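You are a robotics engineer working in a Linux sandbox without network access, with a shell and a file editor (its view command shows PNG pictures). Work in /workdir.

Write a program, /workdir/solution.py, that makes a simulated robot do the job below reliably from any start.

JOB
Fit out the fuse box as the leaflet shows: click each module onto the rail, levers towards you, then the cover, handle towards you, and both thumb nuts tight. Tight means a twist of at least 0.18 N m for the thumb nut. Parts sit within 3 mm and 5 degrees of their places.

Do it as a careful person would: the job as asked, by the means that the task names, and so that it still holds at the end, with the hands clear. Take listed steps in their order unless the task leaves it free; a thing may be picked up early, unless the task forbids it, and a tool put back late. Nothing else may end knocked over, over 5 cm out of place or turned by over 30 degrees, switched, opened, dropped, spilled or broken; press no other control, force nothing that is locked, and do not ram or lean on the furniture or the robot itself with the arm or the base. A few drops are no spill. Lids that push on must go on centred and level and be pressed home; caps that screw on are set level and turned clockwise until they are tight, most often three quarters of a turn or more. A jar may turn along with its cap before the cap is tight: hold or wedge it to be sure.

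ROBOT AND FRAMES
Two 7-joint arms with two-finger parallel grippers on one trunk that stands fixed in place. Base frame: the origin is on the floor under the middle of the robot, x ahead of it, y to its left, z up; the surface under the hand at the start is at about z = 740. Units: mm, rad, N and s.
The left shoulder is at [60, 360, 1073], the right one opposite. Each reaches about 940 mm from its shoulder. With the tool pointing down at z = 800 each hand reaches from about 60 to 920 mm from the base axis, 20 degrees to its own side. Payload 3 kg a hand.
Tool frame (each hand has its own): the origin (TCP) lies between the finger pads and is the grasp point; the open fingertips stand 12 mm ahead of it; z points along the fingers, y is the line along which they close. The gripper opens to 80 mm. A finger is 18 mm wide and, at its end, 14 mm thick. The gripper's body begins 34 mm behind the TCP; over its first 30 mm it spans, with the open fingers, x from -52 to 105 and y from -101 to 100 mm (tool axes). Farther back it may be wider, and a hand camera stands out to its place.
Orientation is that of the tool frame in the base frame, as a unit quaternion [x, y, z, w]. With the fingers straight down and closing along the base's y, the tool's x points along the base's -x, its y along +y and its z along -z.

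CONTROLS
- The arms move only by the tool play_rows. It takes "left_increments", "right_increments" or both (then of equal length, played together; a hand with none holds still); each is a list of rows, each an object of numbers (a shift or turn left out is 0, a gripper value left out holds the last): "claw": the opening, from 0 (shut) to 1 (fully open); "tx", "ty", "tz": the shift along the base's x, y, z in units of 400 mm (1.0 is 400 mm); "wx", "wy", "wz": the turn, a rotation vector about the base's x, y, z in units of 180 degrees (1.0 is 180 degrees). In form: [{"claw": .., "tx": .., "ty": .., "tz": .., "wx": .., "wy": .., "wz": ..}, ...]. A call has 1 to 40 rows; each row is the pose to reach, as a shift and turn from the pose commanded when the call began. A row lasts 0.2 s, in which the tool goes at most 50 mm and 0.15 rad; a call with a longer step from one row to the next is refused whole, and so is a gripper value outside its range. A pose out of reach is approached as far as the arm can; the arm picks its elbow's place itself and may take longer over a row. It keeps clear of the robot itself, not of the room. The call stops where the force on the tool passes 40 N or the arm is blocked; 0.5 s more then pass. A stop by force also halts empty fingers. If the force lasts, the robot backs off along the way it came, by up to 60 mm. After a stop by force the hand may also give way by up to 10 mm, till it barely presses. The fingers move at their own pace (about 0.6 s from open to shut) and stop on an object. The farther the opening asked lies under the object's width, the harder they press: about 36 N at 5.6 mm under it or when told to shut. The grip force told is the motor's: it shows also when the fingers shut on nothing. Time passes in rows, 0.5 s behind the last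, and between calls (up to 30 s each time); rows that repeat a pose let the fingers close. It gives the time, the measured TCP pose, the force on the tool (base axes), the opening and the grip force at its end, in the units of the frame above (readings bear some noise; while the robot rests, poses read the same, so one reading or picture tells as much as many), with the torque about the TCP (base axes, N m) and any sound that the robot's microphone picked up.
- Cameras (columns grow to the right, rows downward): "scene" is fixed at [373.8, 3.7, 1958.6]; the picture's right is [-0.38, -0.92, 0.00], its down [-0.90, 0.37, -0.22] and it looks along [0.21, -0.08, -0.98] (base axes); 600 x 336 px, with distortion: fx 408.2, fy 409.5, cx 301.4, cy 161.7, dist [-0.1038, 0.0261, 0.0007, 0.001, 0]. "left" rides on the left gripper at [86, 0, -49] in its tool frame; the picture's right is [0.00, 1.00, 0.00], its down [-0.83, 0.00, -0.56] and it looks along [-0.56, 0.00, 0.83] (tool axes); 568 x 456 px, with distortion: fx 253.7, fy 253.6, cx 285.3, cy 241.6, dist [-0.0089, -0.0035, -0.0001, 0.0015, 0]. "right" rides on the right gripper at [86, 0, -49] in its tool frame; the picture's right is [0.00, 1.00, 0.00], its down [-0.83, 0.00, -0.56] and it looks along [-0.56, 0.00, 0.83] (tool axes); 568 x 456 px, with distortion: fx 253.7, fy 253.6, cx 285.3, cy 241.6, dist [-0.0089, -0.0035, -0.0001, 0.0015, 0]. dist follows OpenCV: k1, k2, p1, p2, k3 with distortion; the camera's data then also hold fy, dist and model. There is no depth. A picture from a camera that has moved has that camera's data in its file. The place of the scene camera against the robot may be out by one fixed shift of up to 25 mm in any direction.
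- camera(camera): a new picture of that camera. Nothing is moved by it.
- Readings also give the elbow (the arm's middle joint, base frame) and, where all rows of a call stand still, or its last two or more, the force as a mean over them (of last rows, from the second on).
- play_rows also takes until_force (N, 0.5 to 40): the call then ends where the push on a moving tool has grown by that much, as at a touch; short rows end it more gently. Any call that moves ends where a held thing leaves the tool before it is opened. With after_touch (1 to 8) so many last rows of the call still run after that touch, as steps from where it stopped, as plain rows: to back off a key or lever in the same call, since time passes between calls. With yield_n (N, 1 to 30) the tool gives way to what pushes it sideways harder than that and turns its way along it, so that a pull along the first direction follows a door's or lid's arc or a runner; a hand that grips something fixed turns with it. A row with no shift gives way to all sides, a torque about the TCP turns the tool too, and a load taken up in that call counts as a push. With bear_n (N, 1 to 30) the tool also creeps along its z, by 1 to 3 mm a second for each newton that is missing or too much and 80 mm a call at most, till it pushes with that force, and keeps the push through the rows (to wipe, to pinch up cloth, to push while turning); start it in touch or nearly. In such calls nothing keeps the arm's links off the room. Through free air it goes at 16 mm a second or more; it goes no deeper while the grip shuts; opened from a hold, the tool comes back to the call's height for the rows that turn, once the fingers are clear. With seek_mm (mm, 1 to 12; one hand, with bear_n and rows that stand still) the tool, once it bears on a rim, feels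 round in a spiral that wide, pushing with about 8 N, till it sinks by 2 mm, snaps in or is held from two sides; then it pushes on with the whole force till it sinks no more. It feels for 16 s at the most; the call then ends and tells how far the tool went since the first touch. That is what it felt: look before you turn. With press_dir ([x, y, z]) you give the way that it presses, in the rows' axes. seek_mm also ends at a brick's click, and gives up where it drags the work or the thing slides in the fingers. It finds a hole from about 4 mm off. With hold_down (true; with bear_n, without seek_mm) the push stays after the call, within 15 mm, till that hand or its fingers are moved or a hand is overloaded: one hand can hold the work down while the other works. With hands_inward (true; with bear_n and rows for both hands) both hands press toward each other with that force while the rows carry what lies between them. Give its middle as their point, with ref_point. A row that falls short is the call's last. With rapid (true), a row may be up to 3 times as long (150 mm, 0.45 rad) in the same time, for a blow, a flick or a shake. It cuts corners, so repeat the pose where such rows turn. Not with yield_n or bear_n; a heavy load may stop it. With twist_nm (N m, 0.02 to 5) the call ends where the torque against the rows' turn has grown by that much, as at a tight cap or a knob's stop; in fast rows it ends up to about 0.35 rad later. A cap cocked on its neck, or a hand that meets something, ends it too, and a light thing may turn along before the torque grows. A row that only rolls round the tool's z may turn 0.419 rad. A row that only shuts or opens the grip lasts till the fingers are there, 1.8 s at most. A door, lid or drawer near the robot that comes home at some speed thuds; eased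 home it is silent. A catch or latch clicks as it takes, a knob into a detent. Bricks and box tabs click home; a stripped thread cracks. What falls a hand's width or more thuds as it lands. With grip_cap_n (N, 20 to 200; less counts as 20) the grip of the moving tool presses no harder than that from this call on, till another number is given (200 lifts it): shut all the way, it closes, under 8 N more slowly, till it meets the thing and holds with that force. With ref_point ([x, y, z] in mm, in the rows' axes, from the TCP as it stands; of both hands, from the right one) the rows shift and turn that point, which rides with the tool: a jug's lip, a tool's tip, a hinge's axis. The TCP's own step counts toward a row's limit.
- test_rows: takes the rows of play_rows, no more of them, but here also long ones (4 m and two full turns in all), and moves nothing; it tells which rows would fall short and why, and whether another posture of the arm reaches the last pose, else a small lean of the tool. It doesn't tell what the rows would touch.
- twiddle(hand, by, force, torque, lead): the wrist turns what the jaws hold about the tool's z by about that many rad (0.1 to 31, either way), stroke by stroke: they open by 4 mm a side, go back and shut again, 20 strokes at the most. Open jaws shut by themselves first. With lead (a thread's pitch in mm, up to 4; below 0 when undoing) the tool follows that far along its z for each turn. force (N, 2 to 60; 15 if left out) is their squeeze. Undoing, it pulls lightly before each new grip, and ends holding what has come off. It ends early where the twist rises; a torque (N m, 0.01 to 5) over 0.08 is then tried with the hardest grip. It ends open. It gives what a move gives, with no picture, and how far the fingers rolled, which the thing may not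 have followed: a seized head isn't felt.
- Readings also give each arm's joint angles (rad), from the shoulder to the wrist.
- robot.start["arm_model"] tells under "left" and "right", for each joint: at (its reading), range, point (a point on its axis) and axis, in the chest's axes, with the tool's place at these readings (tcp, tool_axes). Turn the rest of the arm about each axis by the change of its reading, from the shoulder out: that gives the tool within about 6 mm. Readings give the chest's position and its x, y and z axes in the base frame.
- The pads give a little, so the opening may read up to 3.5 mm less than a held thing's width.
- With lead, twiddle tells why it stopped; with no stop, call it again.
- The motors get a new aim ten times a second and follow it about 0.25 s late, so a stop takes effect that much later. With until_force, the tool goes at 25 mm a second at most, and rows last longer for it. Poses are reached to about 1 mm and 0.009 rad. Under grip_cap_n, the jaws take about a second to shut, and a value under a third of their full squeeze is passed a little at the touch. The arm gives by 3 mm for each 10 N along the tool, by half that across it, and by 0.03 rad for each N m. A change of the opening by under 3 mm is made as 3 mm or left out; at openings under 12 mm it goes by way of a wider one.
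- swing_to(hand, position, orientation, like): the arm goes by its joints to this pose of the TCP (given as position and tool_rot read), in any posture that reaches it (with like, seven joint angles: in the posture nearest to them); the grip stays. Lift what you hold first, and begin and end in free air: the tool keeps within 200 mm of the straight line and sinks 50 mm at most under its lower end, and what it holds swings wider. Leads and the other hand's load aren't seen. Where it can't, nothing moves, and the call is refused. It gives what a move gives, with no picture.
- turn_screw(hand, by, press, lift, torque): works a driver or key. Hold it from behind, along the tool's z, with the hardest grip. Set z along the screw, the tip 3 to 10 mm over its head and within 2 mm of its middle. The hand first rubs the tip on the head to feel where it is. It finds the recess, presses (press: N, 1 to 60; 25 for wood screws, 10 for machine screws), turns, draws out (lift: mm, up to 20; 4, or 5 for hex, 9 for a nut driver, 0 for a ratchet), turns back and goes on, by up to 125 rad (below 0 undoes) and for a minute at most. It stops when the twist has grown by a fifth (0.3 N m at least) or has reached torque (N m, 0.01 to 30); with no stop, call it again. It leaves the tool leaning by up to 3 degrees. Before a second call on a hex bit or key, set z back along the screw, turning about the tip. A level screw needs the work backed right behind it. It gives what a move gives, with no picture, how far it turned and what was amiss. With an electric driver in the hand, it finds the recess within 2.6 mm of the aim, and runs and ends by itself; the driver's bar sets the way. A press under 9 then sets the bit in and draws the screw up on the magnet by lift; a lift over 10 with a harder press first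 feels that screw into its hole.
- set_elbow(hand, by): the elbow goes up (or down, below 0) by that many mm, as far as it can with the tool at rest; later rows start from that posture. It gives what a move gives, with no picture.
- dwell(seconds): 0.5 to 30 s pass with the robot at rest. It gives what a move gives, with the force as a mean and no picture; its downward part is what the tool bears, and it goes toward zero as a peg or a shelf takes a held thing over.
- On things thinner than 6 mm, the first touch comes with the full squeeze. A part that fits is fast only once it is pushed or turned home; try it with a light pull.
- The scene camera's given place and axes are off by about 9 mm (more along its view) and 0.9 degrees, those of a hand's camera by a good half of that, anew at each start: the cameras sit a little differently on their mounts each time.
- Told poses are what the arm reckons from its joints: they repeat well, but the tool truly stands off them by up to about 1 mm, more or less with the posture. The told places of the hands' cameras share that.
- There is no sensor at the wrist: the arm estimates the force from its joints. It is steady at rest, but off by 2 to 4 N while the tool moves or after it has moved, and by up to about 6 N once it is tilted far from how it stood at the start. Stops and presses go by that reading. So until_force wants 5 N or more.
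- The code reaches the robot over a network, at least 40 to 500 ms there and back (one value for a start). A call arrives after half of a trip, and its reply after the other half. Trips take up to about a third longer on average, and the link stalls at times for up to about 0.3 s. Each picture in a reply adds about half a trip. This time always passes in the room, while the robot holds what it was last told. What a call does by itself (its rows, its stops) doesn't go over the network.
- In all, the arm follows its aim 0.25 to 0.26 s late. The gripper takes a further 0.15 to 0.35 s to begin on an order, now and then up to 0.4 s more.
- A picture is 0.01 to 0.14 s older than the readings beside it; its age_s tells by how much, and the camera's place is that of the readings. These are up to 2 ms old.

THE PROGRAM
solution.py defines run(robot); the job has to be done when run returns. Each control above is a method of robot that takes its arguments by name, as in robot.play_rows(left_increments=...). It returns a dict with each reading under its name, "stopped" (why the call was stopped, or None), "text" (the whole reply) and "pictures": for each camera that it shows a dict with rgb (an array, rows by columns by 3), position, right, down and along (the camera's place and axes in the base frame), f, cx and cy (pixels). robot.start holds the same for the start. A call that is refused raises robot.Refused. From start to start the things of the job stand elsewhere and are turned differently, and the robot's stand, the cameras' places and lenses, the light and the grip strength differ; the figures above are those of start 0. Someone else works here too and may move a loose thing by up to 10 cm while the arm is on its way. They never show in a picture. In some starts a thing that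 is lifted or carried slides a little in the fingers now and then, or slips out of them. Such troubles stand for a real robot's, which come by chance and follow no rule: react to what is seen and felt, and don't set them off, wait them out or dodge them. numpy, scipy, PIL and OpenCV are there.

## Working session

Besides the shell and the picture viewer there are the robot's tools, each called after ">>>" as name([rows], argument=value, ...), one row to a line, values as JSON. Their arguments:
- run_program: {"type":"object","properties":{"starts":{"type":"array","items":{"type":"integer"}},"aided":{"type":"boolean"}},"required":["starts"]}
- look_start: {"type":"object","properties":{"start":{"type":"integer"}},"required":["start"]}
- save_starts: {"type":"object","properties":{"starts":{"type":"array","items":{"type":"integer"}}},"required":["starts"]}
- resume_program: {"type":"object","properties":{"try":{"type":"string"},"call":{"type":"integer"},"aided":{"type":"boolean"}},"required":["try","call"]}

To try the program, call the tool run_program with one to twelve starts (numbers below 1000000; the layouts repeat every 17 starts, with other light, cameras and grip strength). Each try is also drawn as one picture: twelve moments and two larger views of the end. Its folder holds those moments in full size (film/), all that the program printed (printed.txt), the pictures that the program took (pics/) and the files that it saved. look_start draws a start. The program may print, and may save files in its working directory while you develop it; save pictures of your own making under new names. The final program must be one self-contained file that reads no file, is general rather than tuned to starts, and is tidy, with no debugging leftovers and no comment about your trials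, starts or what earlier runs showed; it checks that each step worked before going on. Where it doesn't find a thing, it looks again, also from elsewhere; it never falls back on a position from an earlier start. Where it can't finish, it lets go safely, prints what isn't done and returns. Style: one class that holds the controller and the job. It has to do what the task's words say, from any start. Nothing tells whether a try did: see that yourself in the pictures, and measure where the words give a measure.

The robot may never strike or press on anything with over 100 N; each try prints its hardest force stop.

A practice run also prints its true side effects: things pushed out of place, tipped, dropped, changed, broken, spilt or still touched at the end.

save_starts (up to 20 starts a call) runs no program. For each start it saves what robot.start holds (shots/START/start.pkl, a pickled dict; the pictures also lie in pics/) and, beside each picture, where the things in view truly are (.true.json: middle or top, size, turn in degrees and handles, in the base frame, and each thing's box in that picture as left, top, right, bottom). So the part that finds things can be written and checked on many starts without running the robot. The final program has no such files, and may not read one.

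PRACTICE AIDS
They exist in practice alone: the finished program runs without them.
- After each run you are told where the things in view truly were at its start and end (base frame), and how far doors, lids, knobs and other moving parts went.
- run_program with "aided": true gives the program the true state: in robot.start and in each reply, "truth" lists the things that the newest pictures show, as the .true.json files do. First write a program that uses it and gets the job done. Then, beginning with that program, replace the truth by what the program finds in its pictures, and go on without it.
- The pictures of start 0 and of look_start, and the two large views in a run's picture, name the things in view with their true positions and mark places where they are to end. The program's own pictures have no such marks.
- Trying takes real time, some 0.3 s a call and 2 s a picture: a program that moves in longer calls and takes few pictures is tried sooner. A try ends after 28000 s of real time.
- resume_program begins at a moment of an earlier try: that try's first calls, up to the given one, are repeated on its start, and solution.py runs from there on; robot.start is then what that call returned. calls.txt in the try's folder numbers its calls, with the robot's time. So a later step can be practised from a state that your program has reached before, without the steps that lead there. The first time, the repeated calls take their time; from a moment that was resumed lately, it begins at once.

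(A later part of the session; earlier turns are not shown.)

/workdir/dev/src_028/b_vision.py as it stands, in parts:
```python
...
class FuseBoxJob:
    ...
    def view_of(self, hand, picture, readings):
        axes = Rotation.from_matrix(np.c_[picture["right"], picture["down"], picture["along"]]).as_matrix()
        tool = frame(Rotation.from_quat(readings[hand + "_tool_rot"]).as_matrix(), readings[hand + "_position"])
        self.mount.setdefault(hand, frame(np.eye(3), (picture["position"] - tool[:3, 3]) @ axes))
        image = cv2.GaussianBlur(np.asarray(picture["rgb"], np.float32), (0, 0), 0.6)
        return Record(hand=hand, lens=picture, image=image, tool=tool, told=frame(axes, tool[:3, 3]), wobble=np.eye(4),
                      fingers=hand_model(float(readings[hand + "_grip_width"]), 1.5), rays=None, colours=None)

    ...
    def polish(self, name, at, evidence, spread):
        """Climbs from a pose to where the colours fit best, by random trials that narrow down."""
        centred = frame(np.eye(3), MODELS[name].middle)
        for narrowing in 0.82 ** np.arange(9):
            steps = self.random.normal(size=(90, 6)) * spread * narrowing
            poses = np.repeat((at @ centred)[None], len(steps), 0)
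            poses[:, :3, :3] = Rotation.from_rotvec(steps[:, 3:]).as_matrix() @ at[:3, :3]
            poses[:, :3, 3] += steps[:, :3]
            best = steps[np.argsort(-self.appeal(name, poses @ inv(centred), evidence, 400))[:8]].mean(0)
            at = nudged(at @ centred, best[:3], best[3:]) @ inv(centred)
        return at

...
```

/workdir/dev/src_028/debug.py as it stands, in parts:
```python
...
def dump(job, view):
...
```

```bash
cd /workdir && sed -n 1000,1400p solution.py
```

```text
    def mount_priors(self):
        return {hand: (at, np.eye(3), [10, 10, 10, 0.02, 0.02, 0.02]) for hand, at in self.mount.items()}

    def refine_mounts(self, views):
        """Fits the mounts once more, together with all that is known and each view's small error of the arm."""
        priors = {name: self.resting(name, 0.05 if abs(lowest(name, at) - TABLE) < 0.5 else 1.0)
                  for name, at in self.where.items() if name in (*MODULES, "case", "cover")}
        priors.update({id(view): (np.eye(4), np.eye(3), [0.08] * 3 + [0.0002] * 3) for view in views})
        self.fit(views, {**priors, **self.mount_priors()}, (3, 2, 2))

    def look(self):
        picture = self.order("camera", camera=self.hand)["pictures"][self.hand]
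        view = self.view_of(self.hand, picture, self.readings)
        return view

    def tour(self, variation):
        """Views of the whole bench from both hands, taken up to this far from the usual stations."""
        views = []
        for hand in sorted(SIDE, key=lambda hand: hand != self.hand):
            self.use(hand)
            for x, y, z, yaw, lean in STATIONS[hand]:
                dx, dy, dz = self.random.uniform(-variation, variation, 3)
                self.travel(pose(x - abs(dx), y + dy, z - abs(dz), yaw, 180 + lean), claw=80)
                views.append(self.look())
        return views

    def note_fitted(self):
        self.where.update({name: self.where["case"] @ HOMES[name] for name in self.fitted})

    def find_case(self, views):
        """Looks for the case as it is now, with all that has been fitted in it; returns whether it is there."""
        noted = [self.where["case"]] if "case" in self.where else []
        self.where = {name: at for name, at in self.where.items() if name not in ("case", *self.fitted)}
        MODELS["assembly"] = assembly_model(self.fitted) if self.fitted else MODELS["case"]
        if not self.search("assembly", views, noted):
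            return False
        self.where["case"] = self.where.pop("assembly")
        self.note_fitted()
        return True

    def identify(self, views, levels):
        """Keeps what still lies where it was noted and searches these views for all the rest:
        first what is large or colourful, then the pockets of the holder, last what is plain."""
        if not self.find_case(views):
            return
        for name in [name for name in self.where if name not in ("case", *self.fitted)]:
            self.search(name, views, [self.where[name]], levels=())
        holder_known = "holder" in self.where
        for name in ("leaflet", "holder", "cover", "purple", "blue", "orange", "yellow", "green", "red"):
            if name not in self.where:
                self.search(name, views, levels=levels if name in HOMES else (0,))
        if not holder_known:
            self.search("holder", views)
        for heights in ((), levels):
            for name in ("red", "grey", *HOMES):
                if name not in self.where:
                    self.search(name, views, levels=heights)

    def survey(self, needed):
        """Looks the bench over, again and from elsewhere until the needed things are found."""
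        for attempt in range(3):
            views = self.tour(30 * attempt)
            first = self.bench is None
            if first:
                self.learn_bench(views)
                if not self.calibrate(views):
                    self.bench, self.mount = None, {}
                    continue
            for levels in ((0,), (6, 20, 35), (50, 68, 85)):
                self.identify(views, levels)
                if first and levels == (0,):
                    self.refine_mounts(views)
                if self.where.keys() >= set(needed):
                    self.unsure = False
                    return True
            if attempt == 0:  # one part may have been taken for another
                self.where = {name: at for name, at in self.where.items() if name in (*self.fitted, "case", "leaflet")}
        return False

    def slides(self, view):
        """Poses to which the held part may have slid and swung along the pads, as the picture's edges suggest."""
        name, held = self.load.name, inv(self.load.grip)
        ridges, last_pixel = edge_maps(view.image), np.array(view.image.shape[1::-1]) - 1
        shifts = np.mgrid[-12:12.1:1.2, :1, -5:20:1.2].reshape(3, -1).T
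        to_camera = inv(self.eye(view)) @ view.tool
        swing = 110 / norm(carry(held, MODELS[name].corners), axis=1).max()
        found = []
        for pitch in swing * np.arange(-13, 14):
            self.where[name] = view.tool @ pose(pitch=pitch) @ held
            edges = self.match_edges(view, name, 2)
            if edges:
                seen = carry(to_camera, carry(pose(pitch=pitch) @ held, edges.points) + shifts[:, None])
                u, v = np.clip(np.rint(project(view.lens, seen)), 0, last_pixel).astype(int).T
                ways = np.rint(np.arctan2(*edges.across.T[::-1]) / np.pi * len(ridges)).astype(int) % len(ridges)
                scores = (ridges[ways[:, None], v, u] - 0.4).sum(0)
                found += [(scores[i], np.r_[shifts[i], pitch / swing]) for i in np.argsort(-scores)[:12]]
        picks = []
        for _, slide in sorted(found, key=lambda each: -each[0]):
            if len(picks) < 10 and all(norm(slide - other) > 3 for other in picks):
                picks.append(slide)
        return [view.tool @ pose(*slide[:3], pitch=slide[3] * swing) @ held for slide in picks]

    def measure_grip(self, view):
        """Finds how the held part sits in the fingers. A slide has to fit clearly better than none."""
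        name, axes = self.load.name, view.tool[:3, :3]
        expected, trials = self.where[name], []
        for count, rough in enumerate([expected, expected, *self.slides(view)]):
            slack = 2 if count else 0.4
            self.where[name] = rough
            self.fit([view], {name: (rough, axes, [slack, 0.4, slack, 0.005, slack / 40, 0.005])}, (5, 3, 2))
            edges = self.match_edges(view, name, 2)
            if edges:
                score = np.sum(np.exp(-edges.miss ** 2) - 0.25) - 5 * np.log1p(misfit(name, expected, self.where[name]))
                trials.append((score, support([edges]), self.where[name]))
        score, edges, self.where[name] = max(trials, key=lambda trial: trial[0], default=(0, 0, expected))
        if edges < 0.35:
            self.where[name] = expected
            raise Setback(f"the {name} isn't seen in the fingers")
        self.load.grip = inv(self.where[name]) @ view.tool

    def measure_case(self, view):
        """Finds the case, by its own edges and those of the modules on its rail, as this very view shows it."""
        expected = self.where["case"]
        prior = levelled(nudged(expected, (TABLE - expected[2, 3]) * UP)), np.eye(3), [1, 1, 0.5, 0.001, 0.001, 0.004]
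        pieces = {"case": np.eye(4), **{name: HOMES[name] for name in self.fitted if name in MODULES}}
        for span in (4, 3, 2):
            matches = [m for name in pieces for m in [self.match_edges(view, name, span)] if m]
            for m in matches:
                m.name, m.points = "case", carry(pieces[m.name], m.points)
            self.adjust(matches, {"case": prior}, span / 4)
            self.note_fitted()
        if support(matches) < (0.3 if "cover" in self.fitted else 0.5):
            self.where["case"] = expected
            self.note_fitted()
            raise Setback("the case isn't where it was")

    # ------------------------------------------------------------------------- moving

    def order(self, control, **arguments):
        """Calls one of the robot's controls and keeps its readings. A refusal counts as a stop."""
        try:
            reply = getattr(self.robot, control)(**arguments)
        except self.robot.Refused as refusal:
            reply = {**self.robot.dwell(seconds=0.5), "stopped": str(refusal)}
        self.readings = {**self.readings, **reply}
        if self.load:
            self.where[self.load.name] = self.tool() @ inv(self.load.grip)
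        return self.readings

    def reading(self, name):
        return np.asarray(self.readings[f"{self.hand}_{name}"], float)

    def tool(self):
        return frame(Rotation.from_quat(self.reading("tool_rot")).as_matrix(), self.reading("position"))

    def rows(self, poses, start, claw=None):
        """The arguments that make the hand at work go from a start through these poses."""
        units = [400] * 3 + [np.pi] * 3
        rows = [dict(zip(("tx", "ty", "tz", "wx", "wy", "wz"), (offset(at, start) / units).tolist())) for at in poses]
        return {self.hand + "_increments": [row if claw is None else {**row, "claw": claw / 80} for row in rows]}

    def holding(self):
        return -5 < self.reading("grip_width") - self.load.width < 4

    def check_load(self):
        if self.load and not self.holding():
            raise Setback(f"the {self.load.name} has slipped out")

    def check_arrival(self, end, stopped):
        if stopped or norm(offset(self.tool(), end)[:3]) > 20:
            raise Setback(f"the {self.hand} hand didn't get through: {stopped or 'out of reach'}")

    def play(self, poses, claw=None, **options):
        """Takes the tool through these poses, one for each row. Returns why it was stopped, if it was."""
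        start = self.tool()
        for first in range(0, len(poses), 40):
            stopped = self.order("play_rows", **self.rows(poses[first:first + 40], start, claw), **options)["stopped"]
            self.check_load()
            if stopped:
                return stopped
            start = poses[min(first + 40, len(poses)) - 1]
        return None

    def move(self, *stops, claw=None, step=45):
        """Goes through free air, straight from stop to stop."""
        stopped = self.play(course([self.tool(), *stops], min(step, 35) if self.load else step, 0.14), claw)
        self.check_arrival(stops[-1], stopped)

    def headroom(self, tool):
        """How far the hand at this pose, and its load, stay from the things known and from the bench's clutter."""
        bodies = [(hand_model(80), tool)]
        if self.load:
            bodies.append((MODELS[self.load.name], tool @ inv(self.load.grip)))
        others = self.others(self.load and self.load.name)
        return min(min(self.room(model, at, others)[0], underside(model, at) - TABLE - 85) for model, at in bodies)

    def swing(self, end, angles, splits=3):
        """Goes by the joints to a pose with these joint angles. Goes in two legs where the robot
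        declines to do it in one, and by a higher way where the direct one is close."""
        arm, line = self.arms[self.hand], np.linspace(self.reading("joint angles"), angles, 13)
        tools = linkage(arm, line)[0]
        room = np.array([self.headroom(tool) for tool in tools])
        if room.min() < min(room[0], room[-1], 20) - 5:
            by_way_of = nudged(tools[room.argmin()], 70 * UP - 40 * AHEAD)
            (there,), (strain,) = solve_arm(arm, by_way_of, line[[room.argmin()]])
            if splits and np.isfinite(strain):
                self.swing(by_way_of, there, splits - 1)
                return self.swing(end, angles, splits - 1)
            if room.min() < min(room[0], room[-1], 0):
                raise Setback(f"there is no free way for the {self.hand} hand")
        stopped = self.order("swing_to", hand=self.hand, position=end[:3, 3].tolist(), like=angles.tolist(),
                             orientation=Rotation.from_matrix(end[:3, :3]).as_quat().tolist())["stopped"]
        self.check_load()
        if stopped and splits and np.abs(self.reading("joint angles") - line[0]).max() < 0.03:
            self.swing(tools[6], line[6], splits - 1)
            return self.swing(end, angles, splits - 1)
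        self.check_arrival(end, stopped)

    def travel(self, *stops, claw=None):
        """Goes up, across and down to the first of these poses, in a posture that leads on to the others."""
        start, top = self.tool(), raised(stops[0])
        if raised(start)[2, 3] > start[2, 3] + 10 or claw and abs(claw - self.reading("grip_width")) > 2:
            self.play(course([start, raised(start)], 35, 0.14), claw)
        try:
            angles, strain = joints_along(self.arms[self.hand], [top, *stops])
            if np.isfinite(strain):
                self.swing(top, angles)
            if np.isinf(strain) or len(stops) > 1 and not self.within_reach(*stops):
                raise Setback(f"the {self.hand} hand can't reach there")
            if top[2, 3] > stops[0][2, 3] + 1:
                self.move(stops[0])
        except Setback:
            if not self.load or self.holding():
                self.shunned += [(self.hand, at) for at in stops]
            raise

    def feel_to(self, *stops, step=5):
        """Goes slowly from stop to stop, or to a touch on the way; returns how far short it ends."""
        for _ in range(5):
            before = self.tool()
            stopped = self.play(course([before, *stops], step, 0.05), until_force=8)
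            short, stops = norm(offset(stops[-1], self.tool())[:3]), stops[-1:]
            if not stopped or short < 1 or norm(offset(self.tool(), before)[:3]) < 1.5:
                break
        return short

    def jaws(self, opening):
        self.play([self.tool()] * 2, opening)

    def use(self, hand):
        """Makes this the hand at work, after the other one has gone aside."""
        if self.hand not in (None, hand):
            self.park()
        self.hand = hand

    def park(self):
        self.travel(pose(400, 560 * SIDE[self.hand], 1050, pitch=180), claw=80)

    def within_reach(self, *stops):
        """Whether the arm, as it stands, can go straight along these poses."""
        text = self.robot.test_rows(**self.rows(course([self.tool(), *stops], 45, 0.14)[-40:], self.tool()))["text"]
        return "fall short" not in text

    # ----------------------------------------------------------------------- planning

    def others(self, name):
        return [other for other in self.where if other != name]

    def loose(self, name):
        return [other for other in self.others(name) if other in HOMES and other not in self.fitted]

    def hinders(self, other, name):
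        """Whether another part rests on this one, so that a lift would run into it, or lies where this one belongs."""
        if not {"case", other, name} <= set(self.where):
            return False
        now, *lifted = self.room(MODELS[name], self.where[name], [other], np.outer((0, 10, 30), UP))
        at_home = self.room(MODELS[name], self.where["case"] @ HOMES[name], [other], np.outer((0, 30, 60), UP))
        return min(lifted) < min(now - 1, 0.5) or at_home.min() < 0

    def rest_places(self, name):
        """Poses in which a part could be put down on the bench: away from other things, and well within reach."""
        spots = np.mgrid[330:720:30, -520:521:40, TABLE:TABLE + 1].reshape(3, -1).T
        room = np.full(len(spots), 140.0)
        for other in self.others(name):
            local = carry(inv(self.where[other]), spots)
            outside = local - np.clip(local, *MODELS[other].bounds)
            room = np.minimum(room, norm(outside[:, np.abs(self.where[other][2, :3]) < 0.9], axis=1))
        merit = room - norm((spots[:, :2] - [500, 0]) * [1, 0.5], axis=1) / 4 - 1000 * ~self.on_bench(spots, 70)
        places = []
        for _ in range(9):
            spot = spots[merit.argmax()]
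            merit[norm(spots - spot, axis=1) < 85] = -np.inf
            for rest, yaw in itertools.product(MODELS[name].rests[:5], range(0, 360, 45)):
                at = pose(yaw=yaw) @ rest
                places.append(nudged(at, spot - middle(name, at) * [1, 1, 0] - lowest(name, at) * UP))
        return places

    def clearance(self, name, at, grasp):
        """How much room the other things leave the hand to take or leave a part at this pose."""
        tool, others = at @ grasp.grip, self.others(name)
        top, back, _ = (at[:3, 3] - tool[:3, 3] for at in approach(tool))
        way_in = [top, back + 40 * UP, back, back / 2, 0 * back]
        return min(self.room(hand_model(grasp.opening, berth=3), tool, others, way_in).min(),
                   self.room(hand_model(grasp.width, berth=3), tool, others, np.outer((0, 15, 45), UP)).min())

    def awkwardness(self, hand, tools):
        """The effort of these tool poses, and more for those that are like one that didn't work out."""
        return effort(hand, tools) + sum(6 * similar(tools, at) for which, at in self.shunned if which == hand)

    def hold_costs(self, places, holds):
        """The tool pose and the cost of each hold (columns) at each place of a part (rows), on a bare bench."""
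        hands = np.array([hand for hand, _ in holds])
        openings = np.array([grasp.opening for _, grasp in holds])
        tools = places[:, None] @ np.array([grasp.grip for _, grasp in holds])
        cost = np.tile([grasp.toll + 0.1 * (hand != self.hand) for hand, grasp in holds], (len(places), 1))
        for hand in SIDE:
            cost[:, hands == hand] += self.awkwardness(hand, tools[:, hands == hand])
        for opening in set(openings):
            same = openings == opening
            cost[:, same] += tightness(underside(hand_model(opening, berth=3), tools[:, same]) - TABLE)
        return tools, cost

    def route(self, name, direct):
        """Plans how a part gets home, if need be by way of the bench and the other hand. Returns the
        first leg: the hand, its grasp and the pose to take the part to. None if there is no way."""
        if self.load and self.on_stud(name):
            return Record(hand=self.hand, grasp=self.load, place=self.where[name], turn=np.eye(4))
        homes = [self.where["case"] @ HOMES[name] @ turn for turn in ALIKE[name]]
        places = np.array([self.where[name], *homes, *self.rest_places(name)])
        is_home = (np.arange(len(places)) > 0) & (np.arange(len(places)) <= len(homes))
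        holds = [(self.hand, self.load)] if self.load else []
        holds += itertools.product(SIDE, grasps_of(name))
        hands = np.array([hand for hand, _ in holds])
        tools, cost = self.hold_costs(places, holds)
        cost += norm(places[:, :2, 3] - homes[0][:2, 3], axis=1)[:, None] / 2000
        cost[is_home] += np.where([grasp.final for _, grasp in holds], (lean_of(tools[is_home]) / 10) ** 2, np.inf)
        weighed, tested = set(), set()
        if self.on_stud(name):
            cost[0] += np.where([grasp.final for _, grasp in holds], 0, np.inf)
        if self.load:
            cost[0], cost[0, 0] = np.inf, 0
            weighed, tested = {(0, 0)}, {(0, 0)}
        for _ in range(3000):
            chain = cheapest_chain(cost, is_home, direct)
            if chain is None or len(tested) > 100:
                break
            fresh = set(chain) - weighed
            for place, hold in fresh:
                if place > len(homes) and self.room(MODELS[name], places[place], self.others(name))[0] < 15:
                    cost[place] = np.inf
                cost[place, hold] += tightness(self.clearance(name, places[place], holds[hold][1]))
            weighed |= fresh
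            if fresh:
                continue
            untested = set(chain) - tested
            for place, hold in untested:
                strain = joints_along(self.arms[hands[hold]], approach(tools[place, hold]))[1]
                cost[similar(tools, tools[place, hold]) & (hands == hands[hold])] += min(max(strain - 0.5, 0), 3)
                cost[place, hold] += 0 if np.isfinite(strain) else np.inf
            tested |= untested
            if not untested:
                place, hold = chain[1]
                return Record(hand=holds[hold][0], grasp=holds[hold][1], place=places[place],
                              turn=ALIKE[name][place - 1] if is_home[place] else None)
        return None

    def presses(self, name):
        """Hands and tool poses with which the fingertips can press on a part that lies flat, the easiest first."""
        at, fingers = self.where[name], hand_model(12, berth=3)
        tools = [pose(*carry(at, spot), yaw, 180 + lean) @ pose(9 * np.sign(lean), 0, -12)
                 for spot, facing in SPOTS[name] if at[2, :3] @ facing > 0.85
                 for yaw in range(0, 360, 20) for lean in range(-60, 61, 15)]
        ways = [(self.awkwardness(hand, tool), hand, tool) for hand in SIDE for tool in tools]
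        ways.sort(key=lambda way: way[0])
        return [(hand, tool) for cost, hand, tool in ways if np.isfinite(cost) and underside(fingers, tool) > TABLE + 3
                and self.room(fingers, tool, self.others(name), np.outer((0, 30, 80, 160), UP)).min() > 2]

    def best_to_take(self, name, shifts, tolls):
        """Which of these shifts, each with its toll, brings a part to where it is easiest to take."""
        places = shifted(self.where[name], shifts)
        holds = list(itertools.product(SIDE, grasps_of(name)))
        cost = self.hold_costs(places, holds)[1] + tolls[:, None]
        best, least = None, np.inf
        for place, hold in zip(*np.unravel_index(np.argsort(cost, None)[:8000], cost.shape)):
            if cost[place, hold] >= least:
                break
            total = cost[place, hold] + tightness(self.clearance(name, places[place], holds[hold][1]) - 6)
            if total < least:
                best, least = place, total
        return best

    def drags(self, name):
        """Plans a path on which a part slides to where it can be taken. Returns ways to begin it, the
        longest first: the hand, its pose with the fingertips on the part, and the shifts to go through."""
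        at, others, presses = self.where[name], self.others(name), self.presses(name)[:40]
        cells = 20.0 * np.mgrid[-13:14, -13:14, :1].reshape(3, -1).T
        gaps = np.array([self.room(MODELS[name], at, [other], cells) for other in others])
        free = (gaps > np.minimum(gaps[:, [len(cells) // 2]], 3) - 0.5).all(0)
        free &= self.on_bench(middle(name, at) + cells, 50)
        free[len(cells) // 2] = True
```

```bash
cd /workdir && sed -n 1400,1790p solution.py
```

```text
        free[len(cells) // 2] = True
        cells, room = cells[free], gaps.min(0)[free].clip(0)
        start = norm(cells, axis=1).argmin()
        serves = np.array([np.isfinite(effort(hand, shifted(tool, cells)))
                           & (self.room(hand_model(12, berth=3), tool, others, cells) > 2) for hand, tool in presses])
        steps = norm(cells[:, None] - cells, axis=2)
        lengths, before = dijkstra(steps * (steps < 30) * (1 + 5 / (room + 2)) * np.where(serves.any(0), 1, 5),
                                   indices=start, return_predecessors=True)
        path = [self.best_to_take(name, cells, np.where(lengths > 0, lengths / 60, np.inf))]
        if path[0] is None:
            return []
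        while before[path[0]] != start:
            path.insert(0, before[path[0]])
        ways = [(*press, cells[path[:np.cumprod(serve[path]).sum()]]) for press, serve in zip(presses, serves)]
        return sorted((way for way in ways if len(way[2])), key=lambda way: -len(way[2]))

    # ----------------------------------------------------------------------- handling

    def lies_as_noted(self, name):
        """Looks at a part from where the hand is and notes its pose anew; returns whether that is about the same."""
        noted = self.where[name]
        if not self.search(name, [self.look()], [noted], middle(name, noted), {0, round(lowest(name, noted) - TABLE)}):
            raise Setback(f"the {name} isn't where it was")
        turns = ALIKE["blank" if name in MODULES and slant(noted[:3, 2]) > 45 else name]  # a lever may be out of sight
        self.where[name] = min((self.where[name] @ turn for turn in turns), key=lambda at: misfit(name, noted, at))
        moved = misfit(name, noted, self.where[name])
        self.unsure |= moved > 25
        return moved < 8

    def pick(self, name, grasp):
        """Closes in on a part, looking twice, grips it and, unless it is on a stud, lifts it.
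        Leaves it alone if it doesn't lie as planned."""
        self.travel(*approach(self.where[name] @ grasp.grip), claw=grasp.opening)
        self.shunned.append((self.hand, self.where[name] @ grasp.grip))  # until the part is in the fingers
        if not self.lies_as_noted(name):
            return
        self.move(self.where[name] @ grasp.grip @ pose(z=-45), step=30)
        if not self.lies_as_noted(name):
            return
        at = self.where[name] @ grasp.grip
        if self.feel_to(at @ pose(z=-35), at) > 3:
            raise Setback(f"something is in the way of the {name}")
        self.jaws(0)
        x, _, z, _, pitch, _ = offset(inv(at) @ self.tool(), np.eye(4))
        self.load = Record(**{**vars(grasp), "name": name, "grip": grasp.grip @ pose(x, 0, z, pitch=np.degrees(pitch))})
        if not self.holding():
            raise Setback(f"the fingers have missed the {name}")
        self.shunned.pop()
        if not self.on_stud(name):
            self.play(course([self.tool(), nudged(self.tool(), 30 * UP)], 8, 0.1))
            self.move(raised(self.tool()))

    def ease(self):
        """Takes back the downward push that the arm keeps up after it has borne on something."""
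        self.play([nudged(self.tool(), 0.5 * max(self.reading("force")[2] - 1.5, 0) * UP)] * 2)

    def holds_fast(self):
        """Whether the held part is at its home, or nearly, and withstands a light pull there."""
        if self.astray(self.load.name) > 9:
            return False
        self.ease()
        self.play([nudged(self.tool(), height * UP) for height in (2, 4, 6, 6)])
        fast = self.reading("force")[2] < -8
        if fast:
            self.play([nudged(self.tool(), -height * UP) for height in (3, 5, 5)])
        return fast

    def let_go(self):
        """Opens the fingers and draws them back."""
        opening, self.load = self.load.opening, None
        self.jaws(opening)
        self.move(nudged(self.tool() @ pose(z=-45), 8 * UP), step=15)

    def set_down(self, place):
        """Stands the held part on the bench, unless it turns out to sit otherwise in the fingers."""
        name, planned = self.load.name, place @ self.load.grip
        self.travel(nudged(planned, 40 * UP), planned)
        self.measure_grip(self.look())
        at, fingers = place @ self.load.grip, hand_model(self.load.opening, berth=3)
        if misfit(name, place, planned @ inv(self.load.grip)) > 6 and underside(fingers, at) < TABLE:
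            return
        self.feel_to(nudged(at, 25 * UP), nudged(at, -12 * UP), step=2.5)
        if self.tool()[2, 3] > at[2, 3] + 6:
            self.shunned.append((self.hand, at))
            raise Setback(f"something is in the way where the {name} was to stand")
        self.let_go()
        self.where[name] = place

    def lay_down(self):
        """Lowers what the hand holds, just as it hangs, onto a free spot of the bench."""
        if not self.load:
            return
        name = self.load.name
        spot = max((middle(name, at) for at in self.rest_places(name)), key=lambda spot: spot[1] * SIDE[self.hand] > 0)
        self.travel(nudged(raised(self.tool()), (spot - middle(name, self.where[name])) * [1, 1, 0]))
        self.feel_to(nudged(self.tool(), (TABLE - self.tool()[2, 3]) * UP))
        self.let_go()
        self.unsure = True

    def drag(self, name):
        """Slides a part under the fingertips towards where it can be taken. Returns whether there was a way to try."""
        for hand, tool, shifts in self.drags(name)[:12]:
            stops = [raised(tool), tool, *shifted(tool, shifts)]
            if np.isinf(joints_along(self.arms[hand], stops)[1]):
                continue
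            self.use(hand)
            held = inv(self.where[name]) @ tool
            self.travel(*stops, claw=12)
            if self.lies_as_noted(name):
                tool = self.where[name] @ held
                self.move(nudged(tool, 20 * UP), step=30)
                self.feel_to(nudged(tool, -6 * UP), step=2.5)
                path = course(shifted(self.tool(), [0 * UP, *shifts]), 8, 0.1)
                self.play([self.tool()] * 3 + path, bear_n=8, press_dir=[0, 0, -1])
                self.move(nudged(self.tool(), 25 * UP), step=8)
                self.move(raised(self.tool()), claw=80)
                self.where[name] = nudged(self.where[name], shifts[-1])
                self.lies_as_noted(name)
            return True
        return False

    # ------------------------------------------------------------------------ fitting

    def aim(self, turn, shift):
        """The tool pose at which the held part stands that far, in the case's axes, from its home."""
        return self.where["case"] @ pose(*shift) @ HOMES[self.load.name] @ turn @ self.load.grip

    def line_up(self, turn, shift):
        """Brings the held part to that offset from its home, measuring it and the case in one picture."""
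        for _ in range(3):
            self.move(self.aim(turn, shift), step=15)
            view = self.look()
            self.measure_grip(view)
            self.measure_case(view)
            if misfit(self.load.name, self.where[self.load.name], self.aim(turn, shift) @ inv(self.load.grip)) < 4:
                return

    def has_slid(self):
        """Whether a new picture fails to show the held part where it was last measured."""
        edges = self.match_edges(self.look(), self.load.name, 2)
        return edges is None or support([edges]) < 0.42

    def press_home(self, seat):
        """Presses the held module down in small steps, holding the hand over its seat. Returns whether it clicked."""
        strain = np.zeros(6)
        for _ in range(18):
            depth = self.tool()[2, 3] - seat[2, 3]
            target = nudged(seat, (depth - 3) * UP)
            stopped = self.play([target] * 2)
            clicked = "snap" in self.readings["text"]
            if stopped:
                return clicked
            strain += offset(target, self.tool())
            if clicked or depth > 5 and self.reading("force")[2] > 26:
                break
        strain *= np.clip((self.reading("force")[2] + 1) / max(1.6 * -strain[2], 1), 0, 1)  # never so far as to pull
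        self.play([nudged(self.tool(), -strain[:3], -strain[3:])] * 2)
        return clicked

    def neighbours(self, name):
        """The sides of a module's place along the rail, 1 or -1, on which a fitted module adjoins."""
        y, thickness, _ = MODULES[name]
        return [np.sign(their_y - y) for their_y, their_thickness, _ in map(MODULES.get, self.fitted)
                if abs(their_y - y) < (thickness + their_thickness) / 2 + 2]

    def click_in(self, name, turn):
        """Brings the held module down beside its neighbour, closes up to it and clicks it onto the rail."""
        aside = -2.5 * sum(self.neighbours(name))
        self.travel(self.aim(turn, (0, aside, 90)), self.aim(turn, (0, 0, 0)))
        for attempt, forward in enumerate((0, 0, -0.8, 0.8)):
            self.line_up(turn, (0, aside, 90))
            free = self.feel_to(self.aim(turn, (0, aside, 82)), self.aim(turn, (0, aside, 14))) < 4
            if free and (attempt > 1 or not self.has_slid()):
                self.move(self.aim(turn, (forward, 0, 12)), self.aim(turn, (forward, 0, 8)), step=3)
                if self.press_home(self.aim(turn, (forward, 0, 0))):
                    return
            self.move(nudged(self.tool(), 12 * UP), step=4)
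        raise Setback(f"the {name} doesn't click in")

    def put_on(self, turn):
        """Lowers the held cover over the modules and the studs."""
        self.travel(self.aim(turn, (0, 0, 70)), self.aim(turn, (0, 0, 0)))
        for attempt in range(4):
            self.line_up(turn, (0, 0, 45))
            seat = self.aim(turn, (0, 0, 0))
            if self.feel_to(nudged(seat, 38 * UP), nudged(seat, -3 * UP), step=2.5) > 5:
                self.play([self.tool()] * 10, bear_n=10, **({"seek_mm": 3} if attempt else {"yield_n": 2}))
            if self.tool()[2, 3] - seat[2, 3] < 2:
                return self.ease()
            self.move(nudged(self.tool(), 20 * UP), step=5)
        raise Setback("the cover doesn't go on")

    def twiddle(self, turn, torque):
        """Turns the nut between the fingers by that many rad; returns why that ended early, if it did."""
        pitch = 1 if turn > 0 else -1
        stopped = self.order("twiddle", hand=self.hand, by=turn, force=15, torque=torque, lead=pitch)["stopped"]
        if self.reading("grip_width") < self.load.width / 2:
            raise Setback(f"the {self.load.name} is no longer between the fingers")
        return stopped or ""

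    def on_stud(self, name):
        """Whether this is a nut that stands on its stud."""
        x, y, z = (inv(self.where["case"] @ HOMES[name]) @ self.where[name])[:3, 3]
        return name in NUTS and np.hypot(x, y) < 4 and -4 < z < 9

    def unscrew(self):
        """Undoes the nut between the fingers until it comes off its stud."""
        for _ in range(9):
            if self.twiddle(-7, 2 * NUT_TORQUE) and self.holding():
                return
        raise Setback(f"the {self.load.name} doesn't come off its stud")

    def run_down(self):
        """Turns the nut, with the hand upright over it and clear of the cover, until it is tight twice running.
        One that is tight long before it can be down has jammed, and is taken off again."""
        name = self.load.name
        (x, y, height), seat = self.where[name][:3, 3], (self.where["case"] @ HOMES[name])[2, 3]
        tight = False
        for turns in range(14):
            start = self.tool()
            centred = frame(levelled(start)[:3, :3], [x, y, seat + 18.5])
            poses = [start, *course([start, centred], 10, 0.1), centred]
            self.order("play_rows", **self.rows(poses, start, self.load.opening))
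            was_tight, tight = tight, "torque asked for" in self.twiddle(7, NUT_TORQUE)
            if tight and turns < height - seat - 4:
                self.unscrew()
                raise Setback(f"the {name} had jammed")
            if tight and was_tight:
                return
        raise Setback(f"the {name} doesn't get tight")

    def start_thread(self, name, turn):
        """Sets the held nut on its stud, feeling round for it if need be, and gives it a first small turn."""
        self.travel(self.aim(turn, (0, 0, 45)), self.aim(turn, (0, 0, 0)))
        for _ in range(4):
            self.line_up(turn, (0, 0, 22))
            seat = self.aim(turn, (0, 0, 0))
            self.feel_to(nudged(seat, 16 * UP), nudged(seat, 3 * UP), step=2)
            self.play([self.tool()] * 6, bear_n=6)
            if self.tool()[2, 3] - seat[2, 3] > 7.3:
                self.play([self.tool()] * 6, bear_n=10, seek_mm=4)
            x, y, height = offset(self.tool(), seat)[:3]
            if np.hypot(x, y) < 6 and 4 < height < 8 or self.holds_fast():
                self.play([self.where[name] @ pose(yaw=-yaw) @ self.load.grip for yaw in range(0, 37, 6)], bear_n=6)
                return self.ease()
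            self.move(nudged(self.tool(), 12 * UP), step=4)
        raise Setback(f"the {name} doesn't go onto its stud")

    def install(self, name, turn):
        """Fits the held part in the way of its kind."""
        if name in MODULES:
            self.click_in(name, turn)
        elif name == "cover":
            self.put_on(turn)
        else:
            if not self.on_stud(name):
                self.start_thread(name, turn)
            self.run_down()

    def astray(self, name):
        """How far the middle of a part is from where it belongs."""
        return norm(middle(name, self.where[name]) - middle(name, self.where["case"] @ HOMES[name]))

    def inspect(self, name):
        """Lets go of the part just fitted and checks in a picture that it sits in its place."""
        self.let_go()
        view = self.look()
        self.measure_case(view)
        self.where[name] = home = self.where["case"] @ HOMES[name]
        matches = self.fit([view], {name: (home, np.eye(3), [1, 1, 0.5, 0.01, 0.01, 0.01])}, (6, 4, 3, 2))
        least = 0.45 if name == "blank" else 0.68  # white on white shows few edges
        if not matches or np.mean(matches[0].miss < matches[0].allowed) < least or self.astray(name) > 2.3:
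            raise Setback(f"the {name} isn't seen in its place")

    # ------------------------------------------------------------------------ the job

    def report(self, news):
        print(f"[{self.readings['time_s']:.0f} s] {news}.")

    def back_off(self):
        """After a setback: gets the hand up into free air, with its load if it still has one and that is free."""
        for _ in range(3):
            try:
                if self.load and not self.holding():
                    self.load = None
                if self.load and self.holds_fast():
                    self.let_go()
                back = self.tool() if self.load else self.tool() @ pose(z=-40)
                return self.move(back, raised(back), step=15)
            except Setback as trouble:
                self.report(f"Setback: {trouble}")

    def bring(self, name, only_aside=False):
        """Takes a part home, leg by leg, or only out of the way. Returns whether that is done."""
        direct, setbacks, drags = not only_aside, 0, 0
        installed = False  # a picture shows that a nut is in its place, but not that it is tight
        for _ in range(30):
            if setbacks > 7 or self.readings["time_s"] > TIME_LIMIT:
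                break
            try:
                known = not self.unsure and {"case", name} <= set(self.where)
                if not (known or self.load or self.survey(["case", name])):
                    return False
                if not self.load and self.astray(name) < 2.6 and (installed or name not in NUTS):
                    self.fitted.append(name)
                    self.note_fitted()
                    return True
                leg, installed = self.route(name, direct), False
                if leg is None and self.load:
                    self.lay_down()
                elif leg is None:
                    drags += 1
                    if drags > 6 or not self.drag(name):
                        return False
                elif not self.load:
                    self.use(leg.hand)
                    self.pick(name, leg.grasp)
                elif leg.turn is not None:
                    self.install(name, leg.turn)
                    installed = True
                    self.inspect(name)
                else:
                    self.set_down(leg.place)
                    if only_aside and not self.load:
                        return True
                    direct = direct or not self.load
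            except Setback as trouble:
                self.report(f"Setback: {trouble}")
                self.back_off()
                self.unsure, setbacks, direct = True, setbacks + 1, not (self.load or only_aside)
        return False

    def fit_part(self, name):
        """Clears away what hinders a part and brings it home; where there is no way, also what lies close by."""
        for other in self.loose(name):
            if self.hinders(other, name) and not self.bring(other, only_aside=True):
                return False
        cleared = set()
        while not self.bring(name):
            self.unsure = True
            if self.load or name not in self.where:
                return False
            gaps = {other: self.room(MODELS[name], self.where[name], [other])[0]
                    for other in self.loose(name) if other not in cleared}
            if min(gaps.values(), default=np.inf) > 80:
                return False
            nearest = min(gaps, key=gaps.get)
            cleared.add(nearest)
            if not self.bring(nearest, only_aside=True) and self.load:
                return False
        return True

    def fit_all(self, names):
        """Fits these parts, and returns whether all are in. One that fails twice waits till the others are done.
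        The row of modules only grows at its ends, since a module that is pushed in between two others may wedge."""
        for name, _ in itertools.product([*names, *names], range(2)):
            if name in self.fitted or self.load or name in MODULES and self.fitted and not self.neighbours(name):
                continue
            if self.fit_part(name):
                self.report(f"Fitted: {name}")
            self.persist(self.lay_down)
        return set(names) <= set(self.fitted)

    def persist(self, step):
        """Takes a step again after a setback, three times at the most."""
        for _ in range(3):
            try:
                return step()
            except Setback as trouble:
                self.report(f"Setback: {trouble}")
                self.back_off()

    def begin(self):
        """Gets the hands out of each other's way and looks for all the parts."""
        for hand in SIDE:
            self.use(hand)
        self.survey(["case", *HOMES])

    def run(self):
        self.persist(self.begin)
        for stage in (MODULES, ["cover"], NUTS):
            if not self.fit_all(stage):
                break
        self.persist(self.park)
        missing = [name for name in HOMES if name not in self.fitted]
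        self.report(f"Not fitted: {', '.join(missing)}" if missing else "The fuse box is fitted out")


def run(robot):
    FuseBoxJob(robot).run()
```

```bash
cd /workdir && grep -n "DEBUG" src/*.py | head -20; grep -n -A6 "def look" src/*.py; sed -n 700,762p solution.py
```

```text
src/b_vision.py:425:            if DEBUG > 1: f = each; print("      cand", name, round(f.edges, 2), round(f.colours, 2), f.mistaken, f.at[:3, 3], f.at[2, :3], round(heading(f.at[:3, 0])))
src/b_vision.py:435:            if DEBUG: print("    found", name, round(best.edges, 2), round(best.colours, 2), best.at[:3, 3].round(1), best.at[2, :3].round(2), round(heading(best.at[:3, 0])), "of", count + 1)
src/b_vision.py:452:                if DEBUG: print("   cal", each.view.hand, round(support(own), 2), self.where["case"][:3, 3])
src/c_job.py:5:        if DEBUG: dump(self, view)
src/c_job.py:108:        if DEBUG: print("    grip", name, round(edges, 2), [round(t[0]) for t in trials], offset(inv(view.tool) @ self.where[name], inv(view.tool) @ expected) * [1, 1, 1, 57, 57, 57])
src/c_job.py:125:        if DEBUG: print("    case", round(support(matches), 2), sum(m.bold.sum() for m in matches), self.where["case"][:3, 3], round(heading(self.where["case"][:3, 0]), 2))
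src/c_job.py:172:            if DEBUG: trace_move(self, poses[min(first + 39, len(poses) - 1)], options)
src/c_job.py:201:            if DEBUG: print("    via", room.round(), by_way_of[:3, 3], strain)
src/c_job.py:209:        if DEBUG: trace_move(self, end, f"swing {angles} got {self.reading('joint angles')} {stopped or ''}")
src/c_job.py:259:        if DEBUG and "short" in text: print("    test_rows:", [line[:300] for line in text.split("\n") if "short" in line])
src/c_job.py:360:                if DEBUG: trace_plan(self, name, chain, places, holds, tools, cost, (len(weighed), len(tested)))
src/c_job.py:505:            if DEBUG: print("  drag", name, hand, tool[:3, 3], "lean", lean_of(tool), posture(hand, tool), shifts[:, :2].tolist())
src/c_job.py:540:        if DEBUG: print("    still", edges and round(support([edges]), 2))
src/c_job.py:556:        if DEBUG: print("    pressed", round(self.tool()[2, 3] - seat[2, 3], 2), clicked)
src/c_job.py:589:            if DEBUG: print("    cover depth", round(self.tool()[2, 3] - seat[2, 3], 2))
src/c_job.py:599:        if DEBUG: trace_move(self, self.tool(), "twiddle")
src/c_job.py:643:            if DEBUG: print("    nut depth", offset(self.tool(), seat)[:3])
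src/c_job.py:647:            if DEBUG: print("    nut depth", offset(self.tool(), seat)[:3])
src/c_job.py:676:        if DEBUG: print("    seated", name, matches and np.mean(matches[0].miss < matches[0].allowed).round(2), offset(self.where[name], home) * [1, 1, 1, 57, 57, 57])
src/c_job.py:765:            if DEBUG: print("==", name, self.readings["time_s"])
src/c_job.py:2:    def look(self):
src/c_job.py-3-        picture = self.order("camera", camera=self.hand)["pictures"][self.hand]
src/c_job.py-4-        view = self.view_of(self.hand, picture, self.readings)
src/c_job.py-5-        if DEBUG: dump(self, view)
src/c_job.py-6-        return view
src/c_job.py-7-
src/c_job.py-8-    def tour(self, variation):
        self.bench = cv2.approxPolyDP(hull, 8, True)[:, 0].astype(float)

    def match_edges(self, view, name, span):
        """Pairs a thing's visible edges with the nearest edges of the picture, up to span pixels off."""
        points, tangents = MODELS[name].edges
        local = inv(self.eye(view)) @ self.where[name]
        seen = carry(local, points)
        pixels = project(view.lens, seen)
        along = project(view.lens, carry(local, points + tangents)) - pixels
        scale = seen[:, 2] / view.lens["f"]
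        keep = np.flatnonzero((scale > 0.1) & (norm(along, axis=1) * scale > 0.25) & (pixels > 6).all(1)
                              & (pixels < np.array(view.image.shape[1::-1]) - 7).all(1))
        if len(keep) < 5:
            return None
        along = along / (norm(along, axis=1)[:, None] + 1e-9)
        across = along[:, ::-1] * [-1, 1]
        beside = np.c_[across * scale[:, None], np.zeros(len(seen))][keep]
        rays = seen[keep] + np.array([-2.2, -0.4, 0.4, 2.2])[:, None, None] * beside
        reach, colour, face = (a.reshape(4, -1) for a in self.trace(view, rays.reshape(-1, 3)))
        surface = colour * 3 + face
        clean = ((np.abs(reach[1:3].min(0) - 1) * norm(seen[keep], axis=1) < 2.5) & (colour >= 0).all(0)
                 & (surface[0] == surface[1]) & (surface[1] != surface[2]) & (surface[2] == surface[3]))
        keep, bold = keep[clean], (colour[1] != colour[2])[clean]
        if not len(keep):
            return None
        pixels, along, across = pixels[keep], along[keep], across[keep]
        steps = np.arange(-span - 1.25, span + 1.3, 0.25)
        line = pixels[:, None] + steps[:, None] * across[:, None]
        profile = sum(cv2.remap(view.image, (line + k * along[:, None]).astype(np.float32), None, cv2.INTER_LINEAR,
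                                borderMode=cv2.BORDER_REPLICATE) for k in (-1, 0, 1)) / 3
        slope = norm(profile[:, 8:] - profile[:, :-8], axis=2) * np.sqrt(30 / (profile.mean((1, 2)) + 15))[:, None]
        before, at, after, steps = slope[:, :-2], slope[:, 1:-1], slope[:, 2:], steps[5:-5]
        merit = ((at >= before) & (at > after) & (at > 4)) * np.minimum(at, 25) * np.exp(-(steps / span) ** 2)
        best = np.arange(len(keep)), merit.argmax(1)
        bend = np.minimum(before[best] - 2 * at[best] + after[best], -1e-6)
        miss = steps[best[1]] + np.clip((before[best] - after[best]) / bend / 8, -0.25, 0.25)
        weight = (merit[best] > 0) * np.minimum(at[best], 20) / 20
        return Record(view=view, name=name, points=points[keep], target=pixels + miss[:, None] * across,
                      across=across, weight=weight, bold=bold, miss=np.where(weight > 0, np.abs(miss), np.inf),
                      allowed=0.8 + 0.3 / scale[keep])

    def adjust(self, matches, priors, scale):
        """Least squares on edge matches, in which misses of well over scale pixels count for little.

        priors maps what is free to (expected pose, axes, six deviations along and about them): a thing
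        by its name, a camera's mount by its hand, and the arm's own error in one view by that view's id."""
        slots = {key: slice(6 * i, 6 * i + 6) for i, key in enumerate(priors)}
        views = {id(m.view): m.view for m in matches}
        for _ in range(4):
            normal, gradient = np.zeros((6 * len(slots),) * 2), np.zeros(6 * len(slots))
            for m in matches:
                eye, at = self.eye(m.view), self.where[m.name]
                seen = carry(inv(eye) @ at, m.points)
                error = ((project(m.view.lens, seen) - m.target) * m.across).sum(1)
                pull = np.c_[m.across, -(m.across * seen[:, :2]).sum(1) / seen[:, 2]] * (m.view.lens["f"] / seen[:, 2:])
                push = pull @ eye[:3, :3].T
                by_camera = -np.c_[pull, np.cross(seen, pull)]
                by_thing = np.c_[push, np.cross(m.points @ at[:3, :3].T, push)]
                blocks = [(slots[key], rows) for key, rows in
                          ((m.name, by_thing), (m.view.hand, by_camera), (id(m.view), by_camera)) if key in slots]
                weight = m.weight ** 2 / (1 + (error / scale) ** 2)
                for a, rows in blocks:
                    gradient[a] += rows.T @ (weight * error)
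```

```bash
cd /workdir && python3 - <<'E'
p='src/c_job.py'
s=open(p).read()
s=s.replace("""        view = self.view_of(self.hand, picture, self.readings)
        if DEBUG: dump(self, view)
        return view
""","""        return self.view_of(self.hand, picture, self.readings)
""")
open(p,'w').write(s)
p='src/b_vision.py'
s=open(p).read()
s=s.replace("by random trials that narrow down","by random steps that narrow down")
open(p,'w').write(s)
E
./mkfinal.sh && cp src/* dev/src_028/ && md5sum solution.py && python3 -m pyflakes solution.py 2>&1 | head
```

```text
b8147b4532da8954d88f948ccf619e7a  solution.py
python3.13: No module named pyflakes
```

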